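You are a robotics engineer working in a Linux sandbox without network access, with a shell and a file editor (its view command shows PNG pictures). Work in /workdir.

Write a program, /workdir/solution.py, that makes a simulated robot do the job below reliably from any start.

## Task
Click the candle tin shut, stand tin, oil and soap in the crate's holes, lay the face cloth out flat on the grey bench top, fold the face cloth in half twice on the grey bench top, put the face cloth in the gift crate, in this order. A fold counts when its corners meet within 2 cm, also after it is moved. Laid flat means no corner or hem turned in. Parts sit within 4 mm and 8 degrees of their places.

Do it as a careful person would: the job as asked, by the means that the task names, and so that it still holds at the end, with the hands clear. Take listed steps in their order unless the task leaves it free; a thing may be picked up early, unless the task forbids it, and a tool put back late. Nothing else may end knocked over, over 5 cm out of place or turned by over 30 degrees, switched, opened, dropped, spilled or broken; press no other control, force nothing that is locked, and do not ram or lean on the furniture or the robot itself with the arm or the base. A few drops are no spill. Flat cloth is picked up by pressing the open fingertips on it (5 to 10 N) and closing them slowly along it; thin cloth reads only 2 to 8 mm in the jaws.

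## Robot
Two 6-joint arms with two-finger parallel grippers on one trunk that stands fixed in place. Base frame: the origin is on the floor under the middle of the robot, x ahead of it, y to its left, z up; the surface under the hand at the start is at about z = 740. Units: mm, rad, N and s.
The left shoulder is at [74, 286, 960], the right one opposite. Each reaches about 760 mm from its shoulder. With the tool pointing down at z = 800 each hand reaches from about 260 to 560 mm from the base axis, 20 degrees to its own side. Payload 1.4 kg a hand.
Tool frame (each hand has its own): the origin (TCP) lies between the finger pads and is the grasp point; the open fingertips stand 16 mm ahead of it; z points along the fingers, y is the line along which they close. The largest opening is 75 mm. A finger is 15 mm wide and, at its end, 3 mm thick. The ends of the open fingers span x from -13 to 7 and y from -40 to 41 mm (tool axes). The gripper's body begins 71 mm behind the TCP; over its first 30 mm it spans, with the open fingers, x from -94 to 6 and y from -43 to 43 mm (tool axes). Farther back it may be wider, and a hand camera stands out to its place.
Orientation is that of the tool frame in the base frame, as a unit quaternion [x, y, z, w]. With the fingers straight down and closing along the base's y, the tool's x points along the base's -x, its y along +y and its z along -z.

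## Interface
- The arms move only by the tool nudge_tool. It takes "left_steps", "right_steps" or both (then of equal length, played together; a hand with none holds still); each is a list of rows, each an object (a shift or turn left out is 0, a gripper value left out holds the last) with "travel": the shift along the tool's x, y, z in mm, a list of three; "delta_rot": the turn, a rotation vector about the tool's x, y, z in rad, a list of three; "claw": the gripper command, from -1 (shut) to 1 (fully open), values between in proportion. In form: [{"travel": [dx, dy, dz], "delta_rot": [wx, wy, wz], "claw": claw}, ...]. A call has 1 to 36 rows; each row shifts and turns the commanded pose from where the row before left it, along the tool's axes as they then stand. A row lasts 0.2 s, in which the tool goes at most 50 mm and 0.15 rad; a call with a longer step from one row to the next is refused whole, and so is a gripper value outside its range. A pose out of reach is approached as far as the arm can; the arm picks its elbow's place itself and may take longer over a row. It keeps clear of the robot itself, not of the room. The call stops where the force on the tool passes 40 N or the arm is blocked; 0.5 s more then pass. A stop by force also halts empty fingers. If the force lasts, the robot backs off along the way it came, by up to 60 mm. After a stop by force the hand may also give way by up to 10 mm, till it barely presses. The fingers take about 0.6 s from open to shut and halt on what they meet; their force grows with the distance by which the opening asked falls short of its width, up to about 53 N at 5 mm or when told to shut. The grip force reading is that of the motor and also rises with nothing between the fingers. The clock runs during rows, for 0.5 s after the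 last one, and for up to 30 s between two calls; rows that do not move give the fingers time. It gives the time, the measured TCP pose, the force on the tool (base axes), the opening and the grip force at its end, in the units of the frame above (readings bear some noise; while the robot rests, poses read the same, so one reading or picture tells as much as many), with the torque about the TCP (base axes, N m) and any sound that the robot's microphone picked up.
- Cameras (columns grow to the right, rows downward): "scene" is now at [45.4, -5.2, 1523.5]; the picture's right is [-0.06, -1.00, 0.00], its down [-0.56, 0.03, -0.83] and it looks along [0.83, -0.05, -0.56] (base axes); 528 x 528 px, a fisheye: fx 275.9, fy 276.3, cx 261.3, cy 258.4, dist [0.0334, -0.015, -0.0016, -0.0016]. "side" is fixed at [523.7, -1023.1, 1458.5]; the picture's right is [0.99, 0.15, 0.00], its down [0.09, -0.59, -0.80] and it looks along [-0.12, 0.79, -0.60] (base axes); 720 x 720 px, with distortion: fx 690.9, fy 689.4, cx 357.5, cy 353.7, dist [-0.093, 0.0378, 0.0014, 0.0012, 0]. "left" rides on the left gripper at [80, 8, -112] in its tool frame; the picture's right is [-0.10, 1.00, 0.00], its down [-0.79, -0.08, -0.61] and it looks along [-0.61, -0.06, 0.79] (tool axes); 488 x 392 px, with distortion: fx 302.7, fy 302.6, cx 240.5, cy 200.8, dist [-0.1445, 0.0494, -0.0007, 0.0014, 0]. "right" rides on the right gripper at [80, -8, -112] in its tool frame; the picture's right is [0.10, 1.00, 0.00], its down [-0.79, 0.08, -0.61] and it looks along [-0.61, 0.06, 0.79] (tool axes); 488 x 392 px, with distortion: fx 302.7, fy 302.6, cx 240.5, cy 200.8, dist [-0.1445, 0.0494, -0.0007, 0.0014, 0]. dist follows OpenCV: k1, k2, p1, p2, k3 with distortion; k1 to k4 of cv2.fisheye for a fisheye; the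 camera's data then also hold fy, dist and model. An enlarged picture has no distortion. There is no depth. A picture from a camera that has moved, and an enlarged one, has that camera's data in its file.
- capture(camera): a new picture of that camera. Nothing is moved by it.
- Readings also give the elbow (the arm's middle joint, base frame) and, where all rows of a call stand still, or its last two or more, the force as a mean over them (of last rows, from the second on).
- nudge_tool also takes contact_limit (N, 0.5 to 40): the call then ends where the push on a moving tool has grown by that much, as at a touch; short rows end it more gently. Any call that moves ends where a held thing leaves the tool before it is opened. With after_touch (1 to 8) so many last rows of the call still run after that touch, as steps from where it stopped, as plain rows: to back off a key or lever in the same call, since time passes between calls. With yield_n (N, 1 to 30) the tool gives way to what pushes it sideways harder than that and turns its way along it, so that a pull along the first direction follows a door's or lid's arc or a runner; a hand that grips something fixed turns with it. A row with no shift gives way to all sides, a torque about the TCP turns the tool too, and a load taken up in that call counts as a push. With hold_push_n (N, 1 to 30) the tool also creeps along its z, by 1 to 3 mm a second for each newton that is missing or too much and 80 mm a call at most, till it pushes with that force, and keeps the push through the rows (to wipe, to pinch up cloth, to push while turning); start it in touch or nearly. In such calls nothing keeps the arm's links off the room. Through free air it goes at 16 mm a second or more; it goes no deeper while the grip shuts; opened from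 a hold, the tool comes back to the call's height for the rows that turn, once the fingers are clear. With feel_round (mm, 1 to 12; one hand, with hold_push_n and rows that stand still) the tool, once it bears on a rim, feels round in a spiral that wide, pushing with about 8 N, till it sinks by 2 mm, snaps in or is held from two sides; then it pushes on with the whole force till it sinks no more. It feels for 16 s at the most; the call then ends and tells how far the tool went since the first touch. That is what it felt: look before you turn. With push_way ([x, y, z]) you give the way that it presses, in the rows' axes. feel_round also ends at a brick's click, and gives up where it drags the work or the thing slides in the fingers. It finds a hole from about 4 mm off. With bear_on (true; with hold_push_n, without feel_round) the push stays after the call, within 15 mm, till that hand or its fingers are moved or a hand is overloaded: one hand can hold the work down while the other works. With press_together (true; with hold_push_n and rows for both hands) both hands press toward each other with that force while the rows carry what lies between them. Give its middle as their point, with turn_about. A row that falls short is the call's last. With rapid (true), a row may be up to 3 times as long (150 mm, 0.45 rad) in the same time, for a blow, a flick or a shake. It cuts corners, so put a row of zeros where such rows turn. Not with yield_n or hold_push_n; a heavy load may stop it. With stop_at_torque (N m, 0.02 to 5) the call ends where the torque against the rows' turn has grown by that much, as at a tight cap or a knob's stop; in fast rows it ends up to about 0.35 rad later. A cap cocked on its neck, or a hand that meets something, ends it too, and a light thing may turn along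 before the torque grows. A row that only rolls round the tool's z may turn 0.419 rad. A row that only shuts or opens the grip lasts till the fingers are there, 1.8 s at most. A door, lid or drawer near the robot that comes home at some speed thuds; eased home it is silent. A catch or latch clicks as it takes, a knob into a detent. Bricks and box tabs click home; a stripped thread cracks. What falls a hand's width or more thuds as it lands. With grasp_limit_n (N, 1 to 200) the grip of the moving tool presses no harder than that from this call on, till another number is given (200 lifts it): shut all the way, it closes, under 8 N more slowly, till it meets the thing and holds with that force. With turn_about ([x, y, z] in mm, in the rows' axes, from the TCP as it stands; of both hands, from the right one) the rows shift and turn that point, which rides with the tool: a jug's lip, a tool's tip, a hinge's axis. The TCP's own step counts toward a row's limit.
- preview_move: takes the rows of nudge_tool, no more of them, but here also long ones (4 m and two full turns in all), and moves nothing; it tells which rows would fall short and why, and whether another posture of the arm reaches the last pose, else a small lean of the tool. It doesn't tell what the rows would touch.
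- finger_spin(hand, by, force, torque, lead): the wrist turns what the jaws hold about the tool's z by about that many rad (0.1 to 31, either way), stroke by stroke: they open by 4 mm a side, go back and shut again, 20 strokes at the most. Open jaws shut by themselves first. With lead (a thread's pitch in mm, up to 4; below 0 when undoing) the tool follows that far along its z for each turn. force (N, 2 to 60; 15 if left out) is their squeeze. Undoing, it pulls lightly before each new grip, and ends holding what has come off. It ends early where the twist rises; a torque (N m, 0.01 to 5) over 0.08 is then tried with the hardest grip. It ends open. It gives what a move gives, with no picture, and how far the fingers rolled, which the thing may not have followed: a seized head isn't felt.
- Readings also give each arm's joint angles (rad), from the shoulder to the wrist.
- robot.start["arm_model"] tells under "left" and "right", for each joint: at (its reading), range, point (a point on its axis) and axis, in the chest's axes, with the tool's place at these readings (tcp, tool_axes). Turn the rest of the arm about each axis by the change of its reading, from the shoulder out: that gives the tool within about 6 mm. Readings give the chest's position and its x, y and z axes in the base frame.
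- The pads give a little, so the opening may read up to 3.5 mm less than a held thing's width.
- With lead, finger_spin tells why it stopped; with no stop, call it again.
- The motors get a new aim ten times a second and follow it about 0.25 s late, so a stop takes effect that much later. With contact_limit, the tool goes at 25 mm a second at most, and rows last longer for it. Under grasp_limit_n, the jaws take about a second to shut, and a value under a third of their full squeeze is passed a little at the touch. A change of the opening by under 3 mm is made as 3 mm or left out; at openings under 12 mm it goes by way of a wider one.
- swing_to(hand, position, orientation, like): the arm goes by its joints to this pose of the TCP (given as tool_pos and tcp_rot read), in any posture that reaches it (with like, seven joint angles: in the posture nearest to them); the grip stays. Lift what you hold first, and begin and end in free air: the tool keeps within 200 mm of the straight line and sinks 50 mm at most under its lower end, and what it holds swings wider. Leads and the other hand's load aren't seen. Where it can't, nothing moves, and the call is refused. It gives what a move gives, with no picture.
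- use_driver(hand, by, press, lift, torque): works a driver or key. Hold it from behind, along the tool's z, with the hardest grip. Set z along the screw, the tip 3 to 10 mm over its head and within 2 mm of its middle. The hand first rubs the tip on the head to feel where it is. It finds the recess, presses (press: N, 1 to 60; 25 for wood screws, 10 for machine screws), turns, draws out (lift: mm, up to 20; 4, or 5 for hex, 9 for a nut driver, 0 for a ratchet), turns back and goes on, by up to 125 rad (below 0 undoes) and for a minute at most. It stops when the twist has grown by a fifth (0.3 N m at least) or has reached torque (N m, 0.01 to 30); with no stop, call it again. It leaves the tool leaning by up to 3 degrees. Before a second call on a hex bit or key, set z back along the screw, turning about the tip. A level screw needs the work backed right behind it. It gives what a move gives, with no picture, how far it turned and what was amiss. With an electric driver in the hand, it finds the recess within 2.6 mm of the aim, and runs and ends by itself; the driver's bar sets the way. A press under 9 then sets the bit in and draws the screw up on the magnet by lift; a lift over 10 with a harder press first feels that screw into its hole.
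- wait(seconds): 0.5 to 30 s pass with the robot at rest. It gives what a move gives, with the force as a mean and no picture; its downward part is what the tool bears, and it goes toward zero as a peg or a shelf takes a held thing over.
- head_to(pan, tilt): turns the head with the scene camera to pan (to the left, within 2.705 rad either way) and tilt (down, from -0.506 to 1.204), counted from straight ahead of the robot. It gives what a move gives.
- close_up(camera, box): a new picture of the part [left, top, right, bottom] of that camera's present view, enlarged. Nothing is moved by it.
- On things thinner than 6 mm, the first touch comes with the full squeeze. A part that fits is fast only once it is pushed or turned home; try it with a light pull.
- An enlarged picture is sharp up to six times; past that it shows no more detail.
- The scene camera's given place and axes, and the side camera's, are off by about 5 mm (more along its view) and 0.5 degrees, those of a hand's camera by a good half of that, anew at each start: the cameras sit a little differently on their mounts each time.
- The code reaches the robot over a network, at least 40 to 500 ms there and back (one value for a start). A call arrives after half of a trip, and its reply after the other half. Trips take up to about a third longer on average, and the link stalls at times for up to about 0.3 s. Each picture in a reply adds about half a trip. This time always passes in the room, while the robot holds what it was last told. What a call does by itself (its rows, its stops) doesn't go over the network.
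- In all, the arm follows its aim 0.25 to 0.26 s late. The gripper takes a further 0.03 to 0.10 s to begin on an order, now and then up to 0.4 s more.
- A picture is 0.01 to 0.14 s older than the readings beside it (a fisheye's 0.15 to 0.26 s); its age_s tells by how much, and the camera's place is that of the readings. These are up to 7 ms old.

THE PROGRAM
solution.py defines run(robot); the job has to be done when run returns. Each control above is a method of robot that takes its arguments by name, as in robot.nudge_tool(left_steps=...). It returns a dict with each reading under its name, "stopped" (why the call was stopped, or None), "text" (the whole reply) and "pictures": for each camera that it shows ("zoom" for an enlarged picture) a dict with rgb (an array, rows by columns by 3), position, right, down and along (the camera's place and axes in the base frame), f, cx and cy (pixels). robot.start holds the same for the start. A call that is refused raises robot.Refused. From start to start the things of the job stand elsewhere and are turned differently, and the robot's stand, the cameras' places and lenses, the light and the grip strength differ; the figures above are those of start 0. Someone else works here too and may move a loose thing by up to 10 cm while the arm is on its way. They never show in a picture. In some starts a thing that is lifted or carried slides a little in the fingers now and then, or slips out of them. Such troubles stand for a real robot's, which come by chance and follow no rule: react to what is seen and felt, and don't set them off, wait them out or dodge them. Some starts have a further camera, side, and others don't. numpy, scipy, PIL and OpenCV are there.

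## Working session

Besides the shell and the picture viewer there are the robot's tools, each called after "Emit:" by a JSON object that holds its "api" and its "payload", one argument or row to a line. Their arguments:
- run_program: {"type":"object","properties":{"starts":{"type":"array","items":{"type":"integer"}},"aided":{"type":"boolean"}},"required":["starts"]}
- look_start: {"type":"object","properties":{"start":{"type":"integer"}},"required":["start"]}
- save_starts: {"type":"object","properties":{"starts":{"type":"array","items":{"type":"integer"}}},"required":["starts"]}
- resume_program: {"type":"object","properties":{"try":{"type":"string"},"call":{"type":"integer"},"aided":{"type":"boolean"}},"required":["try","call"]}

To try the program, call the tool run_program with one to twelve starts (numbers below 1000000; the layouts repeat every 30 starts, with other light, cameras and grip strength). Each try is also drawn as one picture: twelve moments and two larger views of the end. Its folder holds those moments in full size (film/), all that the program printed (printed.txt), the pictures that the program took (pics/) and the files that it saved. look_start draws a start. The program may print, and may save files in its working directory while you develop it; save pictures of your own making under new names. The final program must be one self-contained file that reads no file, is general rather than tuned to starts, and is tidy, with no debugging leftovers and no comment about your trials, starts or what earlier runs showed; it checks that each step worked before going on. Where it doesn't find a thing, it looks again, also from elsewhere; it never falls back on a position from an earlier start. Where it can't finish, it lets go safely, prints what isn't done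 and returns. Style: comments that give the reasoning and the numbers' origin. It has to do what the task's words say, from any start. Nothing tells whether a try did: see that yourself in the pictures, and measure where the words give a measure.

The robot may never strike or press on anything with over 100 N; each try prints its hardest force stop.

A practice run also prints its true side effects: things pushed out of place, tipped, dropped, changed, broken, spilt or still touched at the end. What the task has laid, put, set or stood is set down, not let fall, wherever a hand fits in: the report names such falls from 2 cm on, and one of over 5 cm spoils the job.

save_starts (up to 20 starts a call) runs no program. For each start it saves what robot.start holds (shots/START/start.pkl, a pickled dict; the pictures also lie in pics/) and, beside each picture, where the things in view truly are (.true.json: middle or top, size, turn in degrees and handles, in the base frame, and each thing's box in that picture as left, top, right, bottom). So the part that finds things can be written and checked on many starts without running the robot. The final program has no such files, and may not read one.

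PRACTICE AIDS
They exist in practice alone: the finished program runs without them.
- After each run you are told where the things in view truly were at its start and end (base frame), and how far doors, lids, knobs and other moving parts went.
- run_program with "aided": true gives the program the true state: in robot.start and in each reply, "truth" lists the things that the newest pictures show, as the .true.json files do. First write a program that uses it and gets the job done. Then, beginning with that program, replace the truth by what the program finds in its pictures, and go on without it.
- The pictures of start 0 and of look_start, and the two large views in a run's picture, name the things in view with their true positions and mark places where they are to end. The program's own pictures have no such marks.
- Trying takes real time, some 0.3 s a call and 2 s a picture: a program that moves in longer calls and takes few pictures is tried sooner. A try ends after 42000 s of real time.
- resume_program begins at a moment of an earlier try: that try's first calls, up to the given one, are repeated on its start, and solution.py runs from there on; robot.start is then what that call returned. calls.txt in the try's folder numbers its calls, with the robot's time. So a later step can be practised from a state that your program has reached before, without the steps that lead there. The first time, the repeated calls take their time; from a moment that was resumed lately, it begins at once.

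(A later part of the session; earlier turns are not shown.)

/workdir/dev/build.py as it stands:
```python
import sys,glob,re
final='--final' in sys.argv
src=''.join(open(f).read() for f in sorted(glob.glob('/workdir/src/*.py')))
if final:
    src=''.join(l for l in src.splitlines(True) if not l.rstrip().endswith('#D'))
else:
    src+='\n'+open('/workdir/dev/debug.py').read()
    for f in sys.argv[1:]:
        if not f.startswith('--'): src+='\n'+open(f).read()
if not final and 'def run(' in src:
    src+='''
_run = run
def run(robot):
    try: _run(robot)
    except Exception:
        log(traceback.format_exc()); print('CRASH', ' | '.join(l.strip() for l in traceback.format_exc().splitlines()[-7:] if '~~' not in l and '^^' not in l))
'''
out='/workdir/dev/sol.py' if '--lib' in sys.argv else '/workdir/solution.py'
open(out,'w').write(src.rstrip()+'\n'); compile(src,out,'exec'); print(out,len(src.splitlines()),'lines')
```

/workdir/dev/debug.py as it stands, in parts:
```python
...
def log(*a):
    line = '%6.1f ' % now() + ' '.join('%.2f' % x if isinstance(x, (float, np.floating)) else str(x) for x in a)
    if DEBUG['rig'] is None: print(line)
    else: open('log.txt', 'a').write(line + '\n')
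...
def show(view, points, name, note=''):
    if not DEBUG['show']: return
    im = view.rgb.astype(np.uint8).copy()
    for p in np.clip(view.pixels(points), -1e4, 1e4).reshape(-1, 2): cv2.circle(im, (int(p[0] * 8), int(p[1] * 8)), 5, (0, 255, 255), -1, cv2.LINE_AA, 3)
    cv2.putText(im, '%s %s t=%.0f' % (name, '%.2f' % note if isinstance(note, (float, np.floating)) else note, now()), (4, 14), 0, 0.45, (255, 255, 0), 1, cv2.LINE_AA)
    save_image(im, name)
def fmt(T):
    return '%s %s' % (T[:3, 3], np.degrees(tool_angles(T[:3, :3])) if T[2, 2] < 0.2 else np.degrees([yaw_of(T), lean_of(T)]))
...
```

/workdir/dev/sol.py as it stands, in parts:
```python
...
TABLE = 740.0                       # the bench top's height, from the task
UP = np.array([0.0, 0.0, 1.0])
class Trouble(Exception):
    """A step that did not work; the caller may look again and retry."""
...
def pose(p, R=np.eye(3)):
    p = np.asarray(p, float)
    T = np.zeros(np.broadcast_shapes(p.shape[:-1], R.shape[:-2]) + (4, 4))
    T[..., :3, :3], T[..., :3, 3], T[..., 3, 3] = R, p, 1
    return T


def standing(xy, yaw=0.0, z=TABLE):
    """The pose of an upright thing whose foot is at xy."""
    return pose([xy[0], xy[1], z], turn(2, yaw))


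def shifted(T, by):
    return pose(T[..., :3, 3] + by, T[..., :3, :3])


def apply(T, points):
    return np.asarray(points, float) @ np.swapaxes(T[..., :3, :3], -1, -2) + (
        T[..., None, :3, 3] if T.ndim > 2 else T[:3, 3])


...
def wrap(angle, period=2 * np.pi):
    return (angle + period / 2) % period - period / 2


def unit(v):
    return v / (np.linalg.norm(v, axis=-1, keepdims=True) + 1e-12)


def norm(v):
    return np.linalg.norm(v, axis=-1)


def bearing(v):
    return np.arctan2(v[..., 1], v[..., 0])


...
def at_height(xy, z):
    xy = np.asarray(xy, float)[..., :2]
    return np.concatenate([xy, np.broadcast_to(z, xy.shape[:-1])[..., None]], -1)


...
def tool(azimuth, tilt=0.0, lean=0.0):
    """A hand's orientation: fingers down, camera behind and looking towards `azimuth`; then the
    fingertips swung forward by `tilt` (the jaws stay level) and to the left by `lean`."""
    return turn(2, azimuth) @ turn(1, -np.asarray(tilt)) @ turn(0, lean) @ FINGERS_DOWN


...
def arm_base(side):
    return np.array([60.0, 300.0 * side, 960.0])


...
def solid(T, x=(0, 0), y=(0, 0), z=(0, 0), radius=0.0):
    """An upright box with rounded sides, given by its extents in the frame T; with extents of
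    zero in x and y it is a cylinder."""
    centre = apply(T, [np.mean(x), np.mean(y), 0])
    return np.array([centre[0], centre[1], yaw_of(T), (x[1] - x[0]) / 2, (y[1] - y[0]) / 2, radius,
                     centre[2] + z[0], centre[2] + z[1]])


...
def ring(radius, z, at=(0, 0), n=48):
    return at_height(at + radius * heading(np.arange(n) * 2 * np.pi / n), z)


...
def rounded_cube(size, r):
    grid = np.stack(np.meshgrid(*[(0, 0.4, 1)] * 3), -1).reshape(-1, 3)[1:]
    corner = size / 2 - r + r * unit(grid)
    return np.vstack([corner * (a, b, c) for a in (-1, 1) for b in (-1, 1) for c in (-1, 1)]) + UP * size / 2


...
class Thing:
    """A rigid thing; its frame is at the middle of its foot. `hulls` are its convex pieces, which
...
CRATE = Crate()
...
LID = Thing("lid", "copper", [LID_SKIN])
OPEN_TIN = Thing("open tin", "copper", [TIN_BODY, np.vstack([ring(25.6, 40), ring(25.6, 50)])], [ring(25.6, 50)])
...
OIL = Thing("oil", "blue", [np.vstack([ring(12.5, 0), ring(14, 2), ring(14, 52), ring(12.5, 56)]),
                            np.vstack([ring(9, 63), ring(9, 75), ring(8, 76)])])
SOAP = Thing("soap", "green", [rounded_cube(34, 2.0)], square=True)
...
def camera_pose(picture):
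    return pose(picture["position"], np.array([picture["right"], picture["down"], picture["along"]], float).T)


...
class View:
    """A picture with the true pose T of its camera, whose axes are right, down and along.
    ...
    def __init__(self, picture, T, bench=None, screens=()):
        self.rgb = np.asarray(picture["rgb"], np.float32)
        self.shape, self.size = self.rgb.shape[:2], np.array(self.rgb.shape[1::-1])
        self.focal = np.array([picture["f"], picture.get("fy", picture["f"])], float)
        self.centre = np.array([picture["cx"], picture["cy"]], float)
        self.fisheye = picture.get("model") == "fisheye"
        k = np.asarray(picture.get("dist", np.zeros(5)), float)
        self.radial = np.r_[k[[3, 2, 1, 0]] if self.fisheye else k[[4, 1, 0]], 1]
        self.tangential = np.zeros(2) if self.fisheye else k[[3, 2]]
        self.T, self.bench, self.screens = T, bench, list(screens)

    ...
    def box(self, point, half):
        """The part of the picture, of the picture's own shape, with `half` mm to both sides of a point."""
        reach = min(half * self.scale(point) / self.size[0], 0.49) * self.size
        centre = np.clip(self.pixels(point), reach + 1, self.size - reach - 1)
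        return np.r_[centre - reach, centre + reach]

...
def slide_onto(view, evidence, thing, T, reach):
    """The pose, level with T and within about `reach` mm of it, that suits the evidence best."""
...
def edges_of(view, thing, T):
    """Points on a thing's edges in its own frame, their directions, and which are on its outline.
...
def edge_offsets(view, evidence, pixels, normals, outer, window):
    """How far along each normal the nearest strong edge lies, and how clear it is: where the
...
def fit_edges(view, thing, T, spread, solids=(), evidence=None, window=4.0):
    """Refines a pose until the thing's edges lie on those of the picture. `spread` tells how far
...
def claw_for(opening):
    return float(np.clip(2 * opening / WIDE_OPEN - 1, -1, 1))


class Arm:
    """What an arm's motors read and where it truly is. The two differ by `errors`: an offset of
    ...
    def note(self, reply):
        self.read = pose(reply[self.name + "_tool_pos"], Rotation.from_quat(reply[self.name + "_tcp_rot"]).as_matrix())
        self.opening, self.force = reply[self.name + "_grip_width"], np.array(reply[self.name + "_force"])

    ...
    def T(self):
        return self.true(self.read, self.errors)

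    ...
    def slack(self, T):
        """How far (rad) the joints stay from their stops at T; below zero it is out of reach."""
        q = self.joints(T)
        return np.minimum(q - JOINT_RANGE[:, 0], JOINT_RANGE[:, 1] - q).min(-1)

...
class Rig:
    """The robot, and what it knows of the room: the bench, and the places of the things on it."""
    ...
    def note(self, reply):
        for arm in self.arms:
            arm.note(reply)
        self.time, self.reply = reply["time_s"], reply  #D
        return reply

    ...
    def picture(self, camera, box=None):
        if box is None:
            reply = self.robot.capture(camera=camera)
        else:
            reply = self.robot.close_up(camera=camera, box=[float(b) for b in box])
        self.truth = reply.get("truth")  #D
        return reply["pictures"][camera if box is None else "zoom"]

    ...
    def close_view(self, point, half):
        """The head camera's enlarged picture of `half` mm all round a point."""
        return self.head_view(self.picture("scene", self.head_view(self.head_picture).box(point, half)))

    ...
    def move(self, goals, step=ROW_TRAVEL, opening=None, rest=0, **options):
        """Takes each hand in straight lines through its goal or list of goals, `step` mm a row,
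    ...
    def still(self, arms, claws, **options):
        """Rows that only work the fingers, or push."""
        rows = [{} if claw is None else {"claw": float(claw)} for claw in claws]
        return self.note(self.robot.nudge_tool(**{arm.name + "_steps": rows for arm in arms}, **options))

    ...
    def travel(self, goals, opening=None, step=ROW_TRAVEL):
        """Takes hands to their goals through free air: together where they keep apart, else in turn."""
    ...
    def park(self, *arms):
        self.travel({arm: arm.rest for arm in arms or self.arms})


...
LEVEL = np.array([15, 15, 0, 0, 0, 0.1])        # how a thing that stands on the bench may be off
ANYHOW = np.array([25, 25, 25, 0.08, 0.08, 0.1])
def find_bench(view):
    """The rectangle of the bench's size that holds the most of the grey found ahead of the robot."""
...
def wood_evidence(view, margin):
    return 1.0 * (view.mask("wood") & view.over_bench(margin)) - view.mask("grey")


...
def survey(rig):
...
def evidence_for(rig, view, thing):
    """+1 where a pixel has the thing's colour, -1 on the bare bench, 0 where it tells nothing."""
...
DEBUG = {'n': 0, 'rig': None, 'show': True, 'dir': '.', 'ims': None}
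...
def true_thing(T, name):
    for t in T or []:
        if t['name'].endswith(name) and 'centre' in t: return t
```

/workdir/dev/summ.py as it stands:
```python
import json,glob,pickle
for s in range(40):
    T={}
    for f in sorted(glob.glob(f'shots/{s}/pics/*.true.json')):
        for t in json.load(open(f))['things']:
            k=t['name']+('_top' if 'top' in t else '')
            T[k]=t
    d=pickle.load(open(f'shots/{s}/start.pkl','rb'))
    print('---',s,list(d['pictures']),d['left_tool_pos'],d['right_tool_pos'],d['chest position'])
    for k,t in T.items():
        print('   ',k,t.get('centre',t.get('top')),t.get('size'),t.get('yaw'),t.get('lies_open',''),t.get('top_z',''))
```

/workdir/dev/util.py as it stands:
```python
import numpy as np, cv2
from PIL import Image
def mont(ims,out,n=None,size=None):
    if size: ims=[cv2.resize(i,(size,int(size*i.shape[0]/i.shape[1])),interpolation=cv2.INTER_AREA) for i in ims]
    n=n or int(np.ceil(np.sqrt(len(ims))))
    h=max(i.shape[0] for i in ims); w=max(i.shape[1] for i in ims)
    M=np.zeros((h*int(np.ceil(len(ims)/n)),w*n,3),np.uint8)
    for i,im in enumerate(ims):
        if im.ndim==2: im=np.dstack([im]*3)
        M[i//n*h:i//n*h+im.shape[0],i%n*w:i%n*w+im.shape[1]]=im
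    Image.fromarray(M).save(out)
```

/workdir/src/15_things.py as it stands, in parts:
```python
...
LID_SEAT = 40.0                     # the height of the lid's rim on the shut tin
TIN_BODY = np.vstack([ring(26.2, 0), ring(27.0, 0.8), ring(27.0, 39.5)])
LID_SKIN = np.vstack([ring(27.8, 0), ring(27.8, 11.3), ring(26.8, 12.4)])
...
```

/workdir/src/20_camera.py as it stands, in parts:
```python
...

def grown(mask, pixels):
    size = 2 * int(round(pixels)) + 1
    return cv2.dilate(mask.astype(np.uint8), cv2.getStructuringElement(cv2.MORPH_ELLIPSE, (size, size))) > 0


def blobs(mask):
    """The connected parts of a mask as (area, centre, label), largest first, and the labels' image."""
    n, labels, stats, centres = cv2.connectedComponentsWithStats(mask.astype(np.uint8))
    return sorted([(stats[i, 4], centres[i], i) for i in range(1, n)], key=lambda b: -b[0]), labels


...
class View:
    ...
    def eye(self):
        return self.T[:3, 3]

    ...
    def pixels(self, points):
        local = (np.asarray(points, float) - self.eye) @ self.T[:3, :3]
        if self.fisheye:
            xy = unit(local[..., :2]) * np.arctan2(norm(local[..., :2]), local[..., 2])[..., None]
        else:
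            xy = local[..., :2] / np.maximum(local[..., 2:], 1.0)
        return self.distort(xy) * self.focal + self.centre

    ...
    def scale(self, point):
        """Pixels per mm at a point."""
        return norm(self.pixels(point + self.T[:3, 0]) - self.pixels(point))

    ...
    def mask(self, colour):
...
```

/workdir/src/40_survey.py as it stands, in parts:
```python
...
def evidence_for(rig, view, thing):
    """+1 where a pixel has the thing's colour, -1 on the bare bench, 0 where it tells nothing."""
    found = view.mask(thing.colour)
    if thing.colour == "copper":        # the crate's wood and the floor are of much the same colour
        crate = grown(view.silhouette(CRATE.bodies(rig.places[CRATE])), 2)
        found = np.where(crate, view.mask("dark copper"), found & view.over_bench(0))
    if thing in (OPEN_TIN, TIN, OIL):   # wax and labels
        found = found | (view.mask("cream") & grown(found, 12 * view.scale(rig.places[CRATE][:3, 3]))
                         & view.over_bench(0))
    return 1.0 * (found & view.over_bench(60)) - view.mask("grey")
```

View /workdir/dev/m1.png

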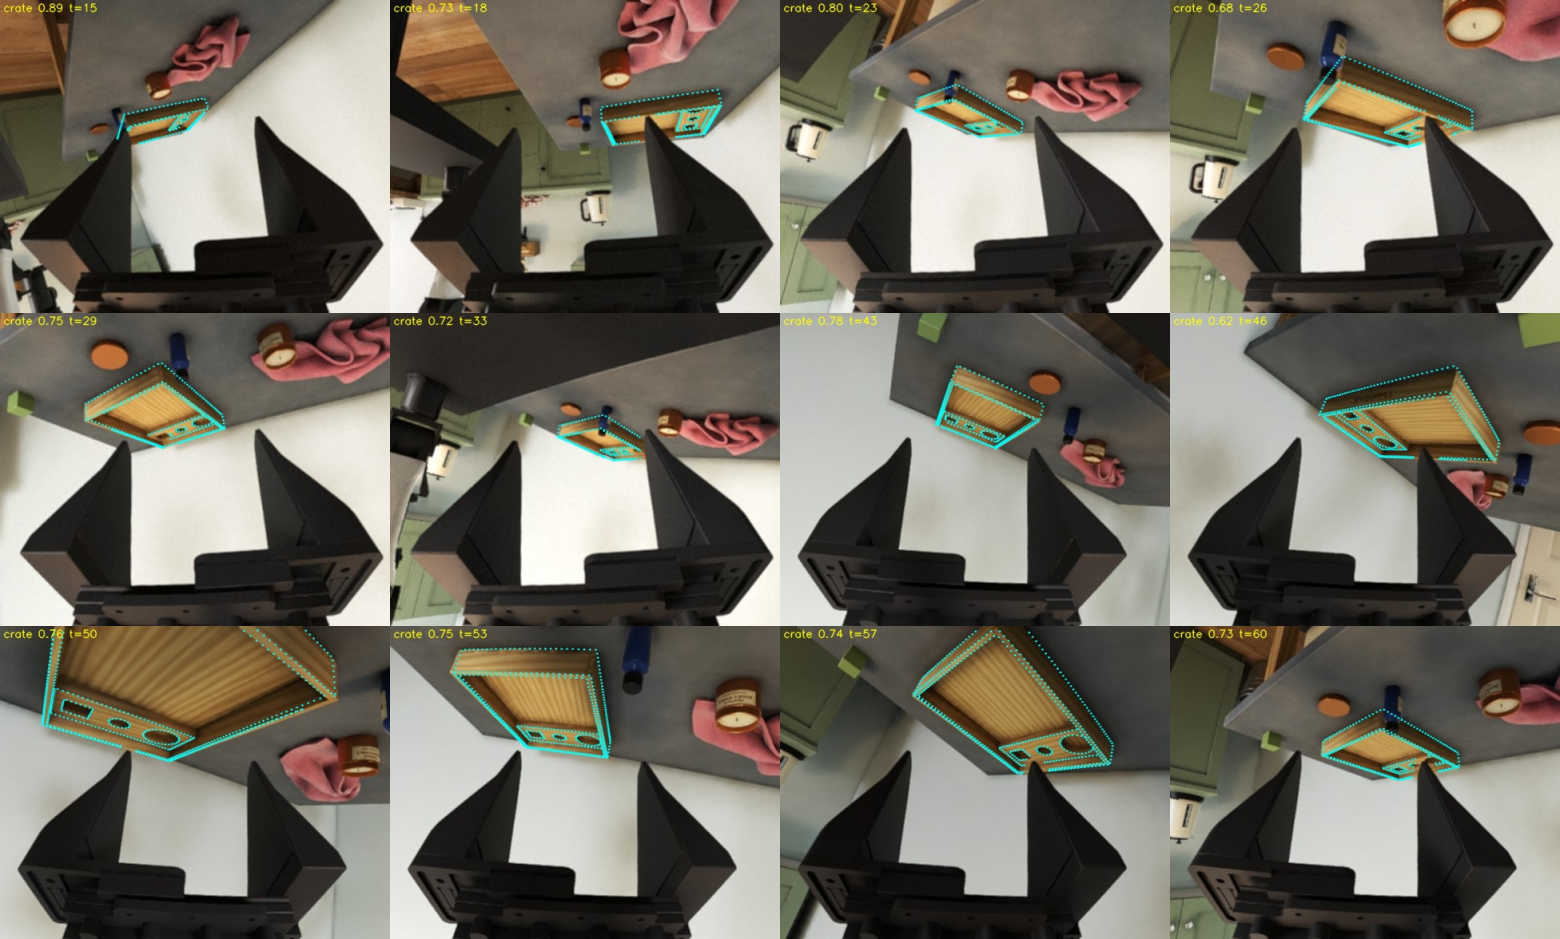

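```bash
cd /workdir && python3 - <<'E'
s=open('src/20_camera.py').read()
a=s.index('def grown'); b=s.index('def blobs')
s=s[:a]+'''def depth_in(mask):
    """Each pixel's distance from the outside of a mask."""
    return cv2.distanceTransform(mask.astype(np.uint8), cv2.DIST_L2, 5)


def grown(mask, pixels):
    return depth_in(~mask) <= pixels


'''+s[b:]
s=s.replace('''        return norm(self.pixels(point + self.T[:3, 0]) - self.pixels(point))''','''        return min(norm(self.pixels(point + self.T[:3, 0]) - self.pixels(point)), self.focal[0] / 50)''')
open('src/20_camera.py','w').write(s)
s=open('src/40_survey.py').read()
s=s.replace('''grown(found, 12 * view.scale(rig.places[CRATE][:3, 3]))''','''grown(found, 25 * view.focal[0] / (view.eye[2] - TABLE))''')
open('src/40_survey.py','w').write(s)
E
python3 /tmp/v6.py
```

```text
/workdir/dev/sol.py 1073 lines
0 err [ 0.7  0.7 -0.2 -3.7  0.1 -0.2 -8.8  1.5  5.2  0.8  2.9  8.1 -0.2  0.1 -0. ] 
      [-0.7  0.2  0.3  0.3 -0.2 -2.4  4.8 -0.4  3.1  0.7  0.2 -1.2 -0.1  0.   0. ] head [ 0.5 -6.1 -3.9  0.   0.2 -0.1]
   gauge [ 3.6 -5.9] -0.36 crate [ 2.1 -0.6] 0.4
     [-0.6  1. ] tin -1 1.04 0.62 slide-fit [-0.7  0.5] free z [ 5.3  2.4 -8.2] scene-hand [-3.3  0.4] 0.95
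     [0.2 0.5] lid -1 1.01 0.82 slide-fit [-0.5 -0.2] free z [ 0.9 -0.1 -2.2] scene-hand [ 5.6 -1.7] 1.06
     [-0.6  0.3] bottle -1 0.53 0.44 slide-fit [ 0.4 -0.3] free z [ 1.6  0.4 -3.6] scene-hand [ 4.5 -0.2] 0.65
     [-1.2 -1.3] cube -1 1.13 0.68 slide-fit [-0.6 -0.1] free z [-0.1  0.1  0.3] scene-hand [ 6.1 -0.6] 1.14
8 err [ 0.2  0.3  0.  -2.5  0.3 -3.4 -3.9 -1.9  3.6 -0.2  1.1 -1.6 -0.2  0.4  0.4] 
      [-0.5  0.6  0.1 -1.  -0.4 -2.8  0.1 -1.8  5.3  3.1 -2.8  0.9 -0.1 -0.3  0. ] head [-4.2 -3.6  0.6 -0.3 -0.3  0.1]
   gauge [ 5.7 -3.4] -0.39 crate [1.7 1.5] -0.0
     [-1.6 -0.8] tin -1 1.08 0.67 slide-fit [0.3 0.7] free z [ 3.1  2.9 -7.8] scene-hand [5.6 3.5] 1.03
     [-2.2 -0.6] lid -1 1.13 0.72 slide-fit [0.6 0.1] free z [ 3.7  0.5 -5.8] scene-hand [9.8 0.8] 1.08
     [2.5 0.6] bottle -1 0.55 0.52 slide-fit [-3.5 -1.7] free z [-0.6 -0.2  2.5] scene-hand [2.  1.1] 0.24
     [-0.4 -0.7] cube -1 1.17 0.71 slide-fit [ 0.1 -0.3] free z [ 0.9 -0.  -1.3] scene-hand [5.7 1.9] 1.11
9 err [ 0.2  0.8 -0.5 -1.3 -0.5  4.3 -4.7  4.1  4.5  0.9 -0.3 -1.5  0.   0.3  0.2] 
      [ 0.4  0.6  0.   1.1  1.2 -4.6  3.9 -1.7  3.8 -0.9 -1.8  6.   0.2  0.1  0.1] head [ 2.2 -2.7 -4.1 -0.3  0.1  0.4]
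   gauge [-0.6 -6.2] 0.12 crate [ 1.6 -0.7] -0.8
     [-1.1 -0.2] tin -1 0.73 0.43 slide-fit [0.8 0.1] free z [ 0.7  0.1 -1.4] scene-hand [-0.8  5.9] 0.41
     [-0.9  1. ] lid -1 1.06 0.94 slide-fit [0.1 0.3] free z [ 0.5 -0.1 -1.6] scene-hand [ 8.4 -0.5] 1.10
     [0.9 0. ] bottle -1 0.46 0.41 slide-fit [ 0.  -0.1] free z [ 1.9 -0.  -4.1] scene-hand [5.1 2. ] 0.62
     [-0.5 -0.1] cube -1 1.13 0.89 slide-fit [ 0.2 -0.2] free z [-0.2  0.1  0.6] scene-hand [ 7.9 -1.8] 1.12
19 err [ 0.1  0.2 -0.1 -1.1  0.2  4.9  1.6  2.8  2.1  0.4  1.7  2.2 -0.5 -0.1 -0.1] 
      [ 0.9  0.8 -0.2 -2.5  3.7 -2.4 -3.9  0.3  4.9 -0.4  1.3 -0.6 -0.1  0.  -0.1] head [ 2.8 -4.5 -3.8  0.2  0.1  0.1]
   gauge [ 6.9 -1.4] -0.17 crate [1.4 1.5] 0.5
     [-1.2 -1.7] tin 1 1.06 0.65 slide-fit [0.3 0. ] free z [ 2.  -1.4 -4.7] scene-hand [4.4 4.8] 1.04
     [ 0.5 -0.7] lid 1 1.09 0.78 slide-fit [-0.4 -0.4] free z [ 1.3 -0.3 -3.2] scene-hand [5.1 4.9] 0.98
     [-0.8  0.9] bottle 1 0.51 0.49 slide-fit [-1.4  0. ] free z [ 4.8 -2.9 -4.1] scene-hand [6.1 1.9] 0.71
```

View /workdir/dev/m1.png

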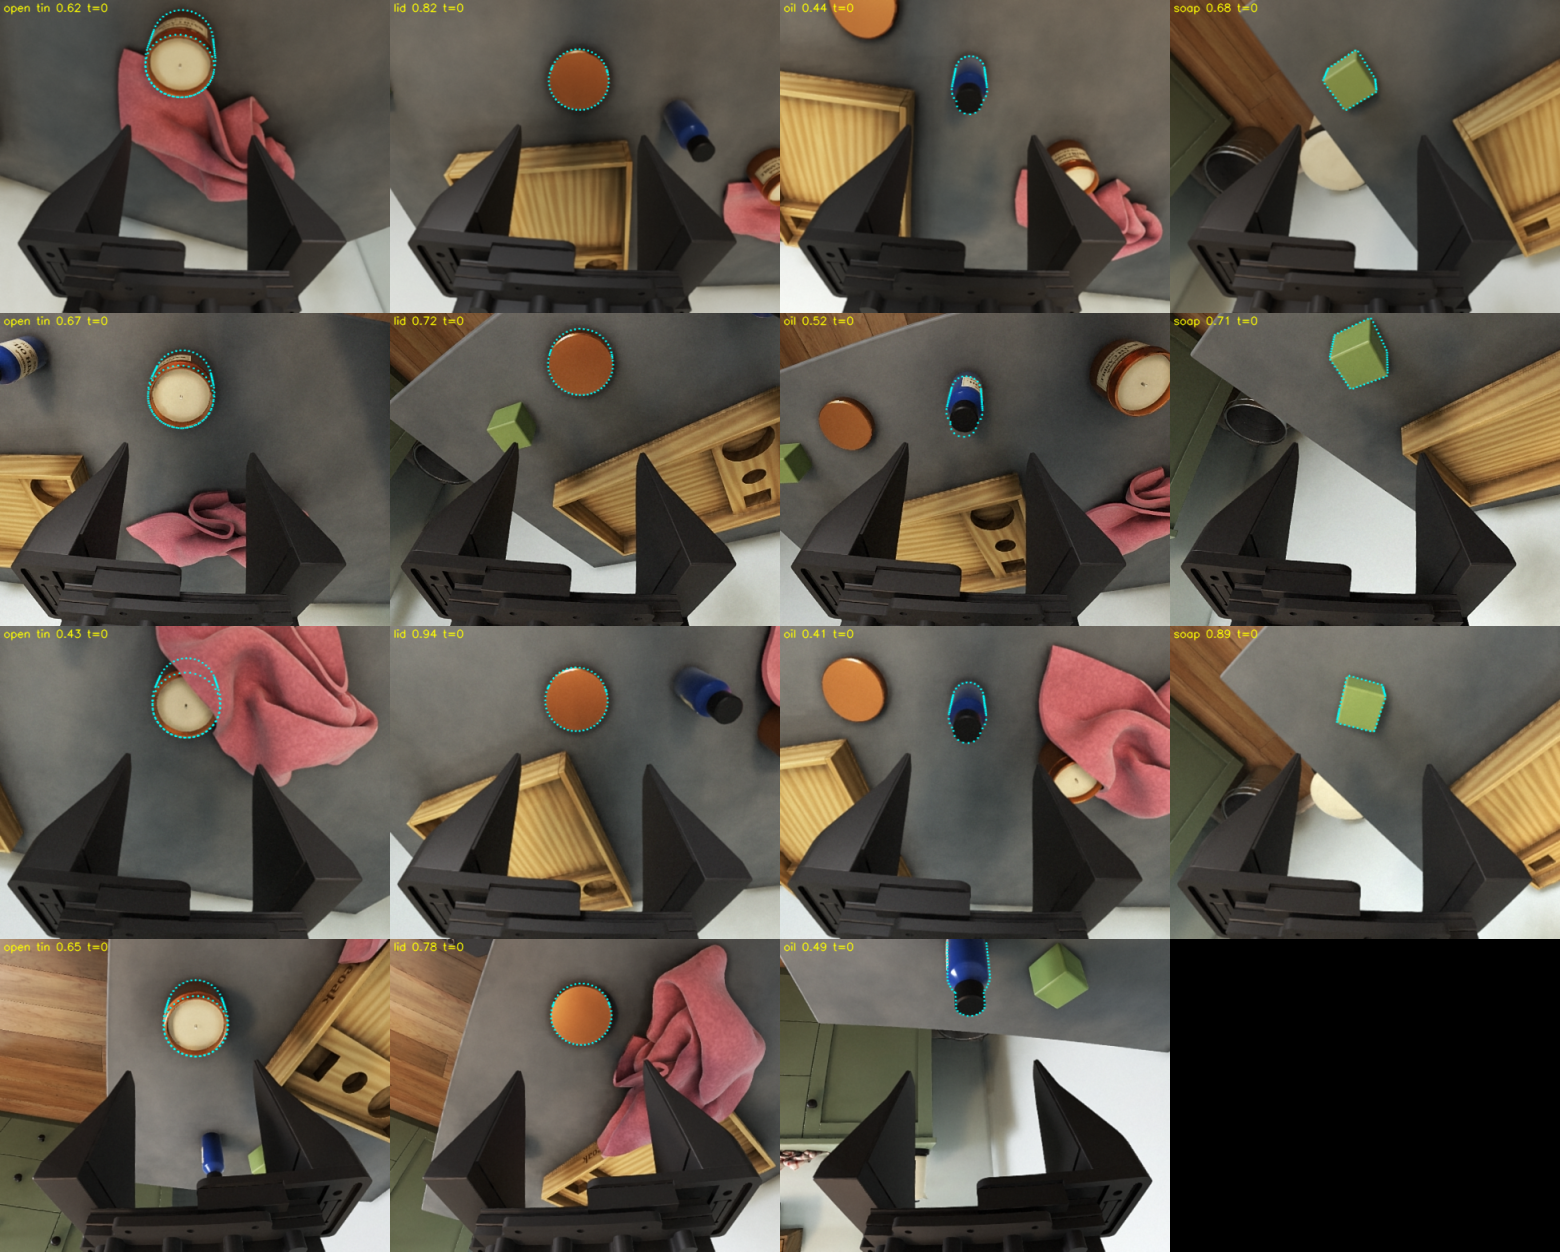

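```bash
cd /workdir && cat > /tmp/v7.py <<'E'
import sys; sys.path.insert(0,'dev')
exec(open('dev/sol.py').read())
from util import *
DEBUG['ims']=ims=[]
class R: pass
TH={'tin':OPEN_TIN,'lid':LID,'bottle':OIL,'cube':SOAP}
big=[]; BS=[]
for s in (1,2,6,9,12,18,19,24,27,28):
    T,D=pickle.load(open(f'runs/006_start{s}/e3.pkl','rb')); rig=R()
    bench=find_bench(View(D['scene'],camera_pose(D['scene'])))
    tc=true_thing(T,'crate'); C=standing(tc['centre'],np.radians(tc['yaw'])); v=View(D['crate'],camera_pose(D['crate']),bench)
    f=fit_edges(v,CRATE,C,ANYHOW,[],wood_evidence(v,40),20)
    fix=C@inv(f.T); cam=fix@v.T; bench=find_bench(View(D['scene'],cam)); rig.places={CRATE:C}
    sv=View(D['scene'],cam,bench); g=fit_edges(sv,CRATE,C,LEVEL,[],wood_evidence(sv,40),3)
    print(s,'fisheye crate',g.T[:2,3]-C[:2,3],end=' ')
    for n,th in TH.items():
        t=true_thing(T,n); r=[]
        for v,w in ((View(D[n],cam,bench),5),(sv,2)):
            ev=evidence_for(rig,v,th); T0,sc=slide_onto(v,ev,th,standing(t['centre'],np.radians(t['yaw'])),30)
            f=fit_edges(v,th,T0,LEVEL*[1,1,1,1,1,th.square],[],ev,w); r.append(f.T)
            if w==5 and s in (12,28,24):
                u=v.pixels(apply(f.T,th.middle)); k=3; im=cv2.warpAffine(v.rgb,np.c_[k*np.eye(2),260-k*u],(520,520),flags=cv2.INTER_CUBIC).clip(0,255).astype(np.uint8)
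                for p in (v.pixels(apply(f.T,edges_of(v,th,f.T)[0]))-u)*k+260: cv2.circle(im,(int(p[0]*8),int(p[1]*8)),8,(0,255,255),-1,cv2.LINE_AA,3)
                big.append(im)
        print(n,r[0][:2,3]-t['centre'][:2],r[1][:2,3]-r[0][:2,3],end=' ')
    print()
mont(big,'dev/m1.png',4,390)
E
python3 /tmp/v7.py
```

```text
1 fisheye crate [3.1 1.6] tin [-0.1  0.3] [-3.5  4.3] lid [ 0.9 -1.4] [ 3.5 -1.1] bottle [ 1.4 -0.7] [1.8 1.2] cube [ 0.7 -0.3] [2.7 0.8] 
2 fisheye crate [2.4 0.5] tin [1.7 2.1] [-1.1 -1.5] lid [0.6 2. ] [4.5 1.4] bottle [10.6  5.4] [17.   8.9] cube [-0.8  0.8] [2.1 0.2] 
6 fisheye crate [2.6 2. ] tin [-0.3  1.5] [1.7 1.1] lid [-1.1 -0. ] [ 4.3 -1.5] bottle [0.9 1.1] [ 1.4 -0. ] cube [0.8 0.4] [2.6 0.8] 
9 fisheye crate [3.1 2.4] tin [-1.7 -0.3] [-4.5  4.9] lid [-0.1 -1.3] [ 5.4 -1.1] bottle [ 0.8 -1.6] [1.  1.4] cube [ 0.5 -3.1] [3.3 1.2] 
12 fisheye crate [2.7 1.6] tin [-1.5 -0.5] [4.3 1.9] lid [-0.9 -0.5] [4.6 2.2] bottle [ 1.2 -2.5] [0.9 1.2] cube [ 0.5 -1.3] [2.6 0.2] 
18 fisheye crate [3.2 2.6] tin [-1.2  0.6] [2.6 1.4] lid [-0.6 -0.2] [5.3 0.2] bottle [0.3 1.6] [1.2 1.2] cube [-0.7 -0.4] [3.1 1.2] 
19 fisheye crate [4.2 1.9] tin [-0.8 -0. ] [1.4 3.5] lid [-0.1  1.5] [3.6 3. ] bottle [-1.1 -1.1] [3.2 1.4] cube [-0.7 -0.8] [3.4 0.7] 
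24 fisheye crate [3.7 2.7] tin [-0.8 -0.9] [-2.2  2.1] lid [ 0.  -0.4] [6.2 0.3] bottle [ 0.9 -1.9] [1.  1.8] cube [ 0.3 -0.9] [3.1 1.3] 
27 fisheye crate [3.8 2.4] tin [-0.3 -2. ] [3.7 1.8] lid [ 1.3 -2.5] [4.9 0. ] bottle [ 0.6 -0.8] [3.6 0.7] cube [ 1.1 -2. ] [2.7 0.9] 
28 fisheye crate [2.6 1.6] tin [-0.1  1.2] [-1.2  4.1] lid [1.6 1.7] [3.1 1.4] bottle [ 0.4 -0.8] [1.1 1.2] cube [-0.5  1. ] [1.3 0.4] 
```

View /workdir/dev/m1.png

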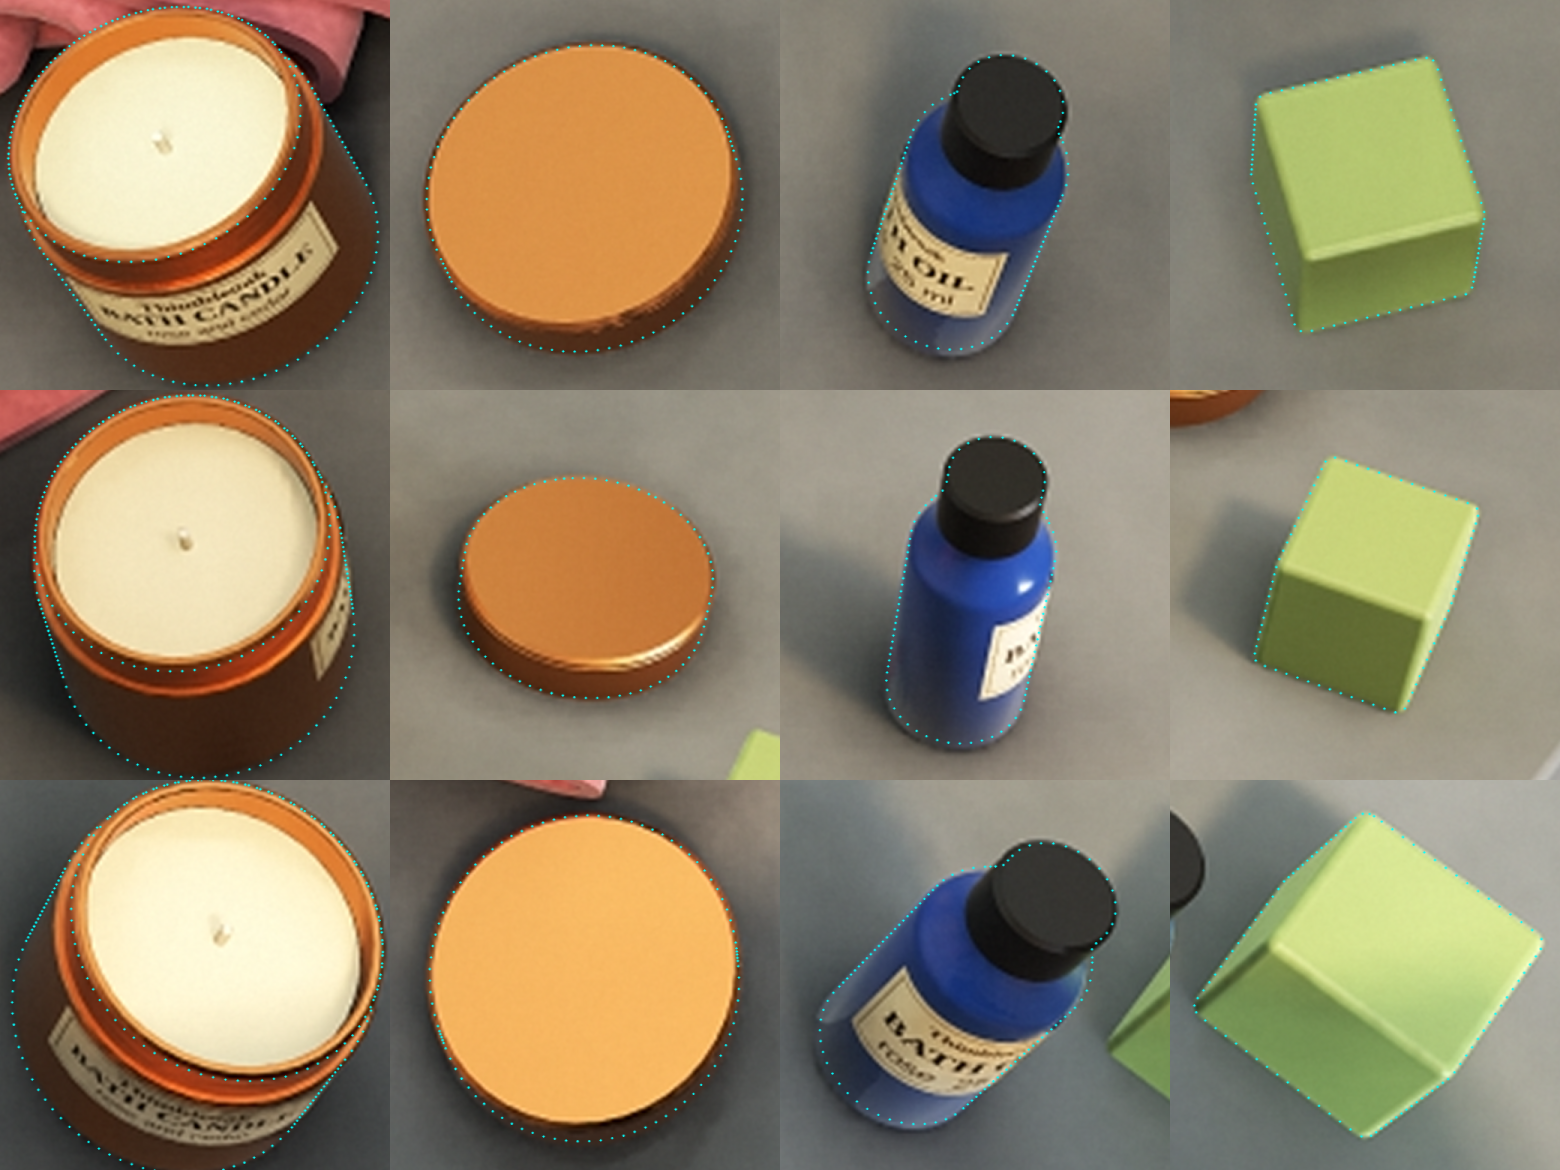

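```bash
cd /workdir && python3 - <<'E'
s=open('src/20_camera.py').read()
s=s.replace('''np.array([picture["cx"], picture["cy"]], float)''','''np.array([picture["cx"], picture["cy"]]) - 0.5       # from a pixel's corner to its middle''')
open('src/20_camera.py','w').write(s)
E
python3 dev/build.py --lib; cat > dev/shape.py <<'E'
import sys; sys.path.insert(0,'dev')
exec(open('dev/sol.py').read())
from util import *
DEBUG['show']=False; np.set_printoptions(precision=2)
class R: pass
def mk(n,p):
    if n=='tin': return Thing('t','copper',[np.vstack([ring(p[0]-p[1],0),ring(p[0],p[1]),ring(p[0],p[2])]),np.vstack([ring(p[3],p[2]),ring(p[3],p[4])])],[ring(p[3],p[4])])
    if n=='lid': return Thing('l','copper',[np.vstack([ring(p[0],0),ring(p[0],p[1]-p[2]),ring(p[0]-p[2],p[1])])])
    if n=='bottle': return Thing('b','blue',[np.vstack([ring(p[0]-p[1],0),ring(p[0],p[1]),ring(p[0],p[2]),ring(p[0]-2.5,p[2]+p[5])]),np.vstack([ring(p[3],62),ring(p[3],p[4]-.8),ring(p[3]-.8,p[4])])])
    return Thing('s','green',[rounded_cube(p[0],p[1])],square=True)
P0={'tin':[27,.8,39.5,25.2,50],'lid':[27.6,12.4,1.],'bottle':[14,1.,52,9,76,5],'cube':[34,2.]}
TH={'tin':OPEN_TIN,'lid':LID,'bottle':OIL,'cube':SOAP}
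V={n:[] for n in TH}
for s in (1,2,6,9,12,18,19,24,27,28):
    T,D=pickle.load(open(f'runs/006_start{s}/e3.pkl','rb')); rig=R()
    bench=find_bench(View(D['scene'],camera_pose(D['scene'])))
    tc=true_thing(T,'crate'); C=standing(tc['centre'],np.radians(tc['yaw'])); v=View(D['crate'],camera_pose(D['crate']),bench)
    f=fit_edges(v,CRATE,C,ANYHOW,[],wood_evidence(v,40),20); cam=C@inv(f.T)@v.T; rig.places={CRATE:C}
    sv=View(D['scene'],cam,bench); g=fit_edges(sv,CRATE,C,LEVEL,[],wood_evidence(sv,40),3); print(g.T[:2,3]-C[:2,3],end='')
    for n,th in TH.items():
        if (n,s) in(('tin',1),('tin',9),('bottle',2)): continue
        t=true_thing(T,n); v=View(D[n],cam,bench); ev=evidence_for(rig,v,th); T0,sc=slide_onto(v,ev,th,standing(t['centre'],np.radians(t['yaw'])),30)
        V[n].append([v,fit_edges(v,th,T0,LEVEL*[1,1,1,1,1,th.square],[],ev,5).T])
print()
for n in TH:
    p=np.array(P0[n],float)
    for it,w in enumerate((2,1.5,1.2,1)):
        th=mk(n,p); M=[]
        for e in V[n]:
            v,T=e; e[1]=T=fit_edges(v,th,T,LEVEL*[1,1,1,1,1,th.square],[],None,w).T
            pts,ways,outer=edges_of(v,th,T); px=v.pixels(apply(T,pts)); nr=unit(v.pixels(apply(T,pts+.1*ways))-px)[:,::-1]*(1,-1)
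            o,c=edge_offsets(v,None,px,nr,outer,w); M.append((px+o[:,None]*nr,c,outer))
        def res(x):
            th=mk(n,x[:len(p)]); out=[]
            for (v,T),(px,c,outer),d in zip(V[n],M,x[len(p):].reshape(-1,2)):
                T=shifted(T,np.r_[d,0]); H=[cv2.convexHull((v.pixels(apply(T,h))-250).astype(np.float32)) for h in th.hulls+list(th.lines)]
                D=np.array([[cv2.pointPolygonTest(h,tuple(map(float,q-250)),True) for h in H] for q in px])
                out.append(c*np.where(outer,D[:,:len(th.hulls)].max(1),D[:,-1]))
            return np.r_[np.concatenate(out),(x[:len(p)]-P0[n])*2]
        x=np.r_[p,np.zeros(2*len(M))]
        for k in range(2):
            r=res(x); J=np.array([(res(x+.05*e)-r)/.05 for e in np.eye(len(x))]).T; wt=1/(1+(r/.5)**2); x-=np.linalg.solve((J.T*wt)@J+1e-3*np.eye(len(x)),(J.T*wt)@r)
        p=x[:len(p)]
    print(n,p,np.sqrt(np.mean(res(x)**2)))
E
python3 dev/shape.py
```

```text
/workdir/dev/sol.py 1073 lines
[1.17 0.75][ 0.76 -0.4 ][0.8  1.11][0.87 1.52][0.93 0.54][1.27 1.41][2.23 0.38][1.41 1.47][1.55 1.09][0.95 0.7 ]
tin [26.84  0.76 40.49 24.96 49.96] 0.38116840666087815
lid [27.72 13.68  0.94] 0.23351503299710108
bottle [13.86  1.02 51.48  9.79 76.12  5.03] 0.22948747090483373
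cube [34.1   2.14] 0.0704985212955089
```

```bash
cd /workdir && python3 - <<'E'
s=open('src/15_things.py').read()
a=s.index('TIN_BODY = '); b=s.index('BENCH = ')
s=s[:a]+'''TIN_BODY = np.vstack([ring(26.1, 0), ring(26.85, 0.8), ring(26.85, 40.3)])
LID_SKIN = np.vstack([ring(27.7, 0), ring(27.7, 12.1), ring(26.8, 13.0)])
LID = Thing("lid", "copper", [LID_SKIN])
OPEN_TIN = Thing("open tin", "copper", [TIN_BODY, np.vstack([ring(25, 40), ring(25, 50)])], [ring(25, 50)])
TIN = Thing("tin", "copper", [TIN_BODY, LID_SKIN + UP * LID_SEAT])
OIL = Thing("oil", "blue", [np.vstack([ring(12.9, 0), ring(13.9, 1), ring(13.9, 51.5), ring(11.4, 56.5)]),
                            np.vstack([ring(9.8, 62), ring(9.8, 75.2), ring(9, 76)])])
SOAP = Thing("soap", "green", [rounded_cube(34, 2.1)], square=True)
'''+s[b:]
open('src/15_things.py','w').write(s)
s=open('dev/build.py').read()
s=s.replace("        if not f.startswith('--'): src+='\\n'+open(f).read()","        if f.endswith('.pkl'): src+='\\nSTATE=pickle.loads(%r)\\n'%open(f,'rb').read()\n        elif not f.startswith('--'): src+='\\n'+open(f).read()")
s=s.replace("try: _run(robot)","try: _run(Counted(robot))")
open('dev/build.py','w').write(s)
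E
cat >> dev/debug.py <<'E'
STATE = None
class Counted:
    def __init__(s, r): s._r = r; s.start = r.start; s.Refused = r.Refused; s.n = STATE['n'] if STATE else 0
    def __getattr__(s, k):
        f = getattr(s._r, k)
        def g(**kw):
            s.n += 1; return f(**kw)
        return g
def all_things(): return {t.name: t for t in (CRATE, LID, OPEN_TIN, TIN, OIL, SOAP)}
def checkpoint(rig, tag, **extra):
    """Call right after a call that gives readings."""
    if not hasattr(rig.robot, 'n'): return
    hp = dict(rig.head_picture); hp['rgb'] = np.zeros((1, 1, 3), np.uint8)
    S = dict(n=rig.robot.n, arms=[dict(a.__dict__, held=a.held.name if a.held else None) for a in rig.arms], head_error=rig.head_error, bench=rig.bench,
             places={k.name: v for k, v in rig.places.items()}, cloth=rig.cloth, head_picture=hp, extra=extra, time=rig.time,
             more={k: v for k, v in rig.__dict__.items() if k in ('crate_home',)})
    pickle.dump(S, open('state_%s.pkl' % tag, 'wb')); log('CHECKPOINT', tag, 'call', rig.robot.n)
def restore(robot):
    rig = Rig.__new__(Rig); S = STATE; rig.robot = robot; rig.arms = []
    for d in S['arms']:
        a = Arm.__new__(Arm); a.__dict__.update(d); a.held = all_things().get(d['held']); rig.arms.append(a)
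    rig.head_error, rig.bench, rig.cloth, rig.head_picture, rig.time = S['head_error'], S['bench'], S['cloth'], S['head_picture'], S['time']
    rig.head_picture['rgb'] = np.zeros((528, 528, 3), np.uint8); rig.__dict__.update(S.get('more', {}))
    rig.places = {all_things()[k]: v for k, v in S['places'].items()}; rig.truth = None; rig.start = robot.start; DEBUG['rig'] = rig
    rig.__dict__.update(S['extra'].get('attrs', {}))
    return rig
SIDE_CAM = {}
def side_shot(rig, point, half, name='side'):
    if 'pic' not in SIDE_CAM: SIDE_CAM['pic'] = rig.picture('side')
    v = View(SIDE_CAM['pic'], camera_pose(SIDE_CAM['pic']))
    pic = rig.picture('side', v.box(np.asarray(point, float), half)); show(View(pic, camera_pose(pic)), np.zeros((0, 3)), 's_' + name)
E
cat > dev/c0.py <<'E'
# cloth experiment helpers
def gauge(rig):
    tc=true_thing(rig.start['truth'],'crate') if STATE is None else STATE['extra']['tc']
    DEBUG['tc']=tc
    return rig.places[CRATE]@inv(standing(tc['centre'],np.radians(tc['yaw'])))
def cp(rig,tag): gauge(rig); checkpoint(rig,tag,tc=DEBUG['tc'])
def see(rig,tag,at=(450,0),half=330,park=True):
    if park: rig.park()
    v=rig.close_view(at_height(at,TABLE),half); t=true_thing(rig.truth,'cloth'); C=apply(gauge(rig),t['own_corners'])
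    show(v,C,'c_'+tag); log(tag,np.round(C).astype(int).tolist(),t['lies_open'],t['top_z']); return C,v
TIP=np.array([0,0,16.])
def tip_pose(xy,h,az,tilt=0.,lean=0.):
    R=tool(az,tilt,lean); return pose(at_height(xy,TABLE+h+6*abs(np.sin(tilt)))-R@TIP,R)
def best_tilt(arm,xy,h,az):
    for tilt in sorted(np.arange(-.5,1.2,.05),key=abs):
        if arm.slack(tip_pose(xy,h,az,tilt))>0.04: return tilt
    return None
def ready(arm,xy,h,az):
    t=best_tilt(arm,xy,h,az)
    if t is None: raise Trouble('unreachable %s %s %s %s'%(arm.name,xy,h,az))
    return tip_pose(xy,h,az,t)
def facing(arm,xy,close):
    """azimuth with the jaws closing along `close`"""
    b=bearing(np.asarray(xy)[:2]-arm_base(arm.side)[:2]); return b+wrap(close+np.pi/2-b,np.pi)
def pinch(rig,spots,opening=37,push=7,h=4,n=10):
    rig.travel({a:shifted(T,UP*45) for a,T in spots.items()},opening)
    rig.move({a:shifted(T,UP*(h+3)) for a,T in spots.items()},step=15)
    r=rig.still(spots,[None]*6+list(np.linspace(claw_for(opening),-1,n+1)[1:])+[None]*2,hold_push_n=push)
    for a,T in spots.items(): log('pinch',a.name,fmt(T),'off',a.T[:3,3]-T[:3,3],'w',a.opening,a.force,r['stopped'])
def widths(rig,tag=''): log(tag,[(a.opening,a.force) for a in rig.arms])
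def let_go(rig,arms,opening=37,up=45):
    rig.still(arms,list(np.linspace(-1,claw_for(opening),4)[1:])+[None])
    rig.move({a:shifted(a.T,UP*up) if a.slack(shifted(a.T,UP*up))>0 else a.T@pose([0,0,-up]) for a in arms},step=15)
E
cat > dev/c1.py <<'E'
def run(robot):
    rig=Rig(robot); survey(rig); L,R=rig.arms
    rig.note(robot.wait(seconds=.5)); cp(rig,'cal')
    C,v=see(rig,'heap'); m=C.mean(0); k=np.argmax(norm(C-m)); d=unit((m-C[k])[:2]); g=C[k,:2]+25*d
    rig.cloth=[solid(standing(m),z=(0,50),radius=60)]
    a=L
    pinch(rig,{a:ready(a,g,0,facing(a,g,bearing(d)+np.pi/2))}); rig.cloth=[]
    az=-0.7
    rig.move({a:[shifted(a.T,UP*60),ready(a,(420,0),200,az),ready(a,(420,-60),390,az)]},step=30,rest=3); widths(rig,'hang'); side_shot(rig,(420,-60,940),260,'hang')
    rig.move({a:[ready(a,(420,-60),330,az),ready(a,(420,60),170,az+.1),ready(a,(420,220),40,az+.3),ready(a,(420,300),8,az+.5)]},step=25); widths(rig,'laid')
    let_go(rig,[a]); rig.park(); cp(rig,'kite'); C,v=see(rig,'kite',(420,130),250); side_shot(rig,(420,130,740),220,'kite')
E
python3 dev/build.py dev/c0.py dev/c1.py; python3 dev/summ.py | grep -A7 -E "^--- (14|17|20|10|13|15) " | grep -E "^---|cloth|bench|crate \[" | cut -c1-70
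```

```text
/workdir/solution.py 1156 lines
--- 10 ['scene', 'right', 'left', 'side'] [269.5, -50.5, 968.0] [340.1
    gift crate [518.0, -389.0, 760.0] [284.0, 204.0, 40.0] 179.0  
    face cloth [427.0, -59.0, 764.0] None None 0.3 808.0
    grey bench top_top [473.0, -150.0, 740.0] [1080.0, 530.0] -90.0  
--- 13 ['scene', 'right', 'left', 'side'] [253.7, 101.1, 1016.7] [252.
    gift crate [630.0, -238.0, 760.0] [284.0, 204.0, 40.0] -126.0  
    face cloth [450.0, 103.0, 767.0] None None 0.28 809.0
    grey bench top_top [573.0, 50.0, 740.0] [1080.0, 530.0] -90.0  
--- 14 ['scene', 'right', 'left', 'side'] [273.6, 12.3, 967.6] [169.3,
    gift crate [546.0, -365.0, 760.0] [284.0, 204.0, 40.0] 52.0  
    face cloth [452.0, -7.0, 765.0] None None 0.28 806.0
    grey bench top_top [473.0, -100.0, 740.0] [1080.0, 530.0] -90.0  
--- 15 ['scene', 'right', 'left', 'side'] [273.2, 6.5, 968.1] [165.5, 
    gift crate [551.0, -474.0, 760.0] [284.0, 204.0, 40.0] -104.0  
    face cloth [425.0, -146.0, 763.0] None None 0.32 804.0
    grey bench top_top [473.0, -150.0, 740.0] [1080.0, 530.0] -90.0  
--- 17 ['scene', 'right', 'left', 'side'] [272.6, 30.5, 989.6] [199.0,
    gift crate [605.0, -410.0, 760.0] [284.0, 204.0, 40.0] 138.0  
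    face cloth [478.0, -40.0, 764.0] None None 0.31 806.0
    grey bench top_top [523.0, -50.0, 740.0] [1080.0, 530.0] -90.0  
--- 20 ['scene', 'right', 'left', 'side'] [273.5, 11.3, 968.0] [323.8,
    gift crate [568.0, -362.0, 760.0] [284.0, 204.0, 40.0] 131.0  
    face cloth [496.0, 10.0, 766.0] None None 0.27 810.0
    grey bench top_top [523.0, -100.0, 740.0] [1080.0, 530.0] -90.0  
```

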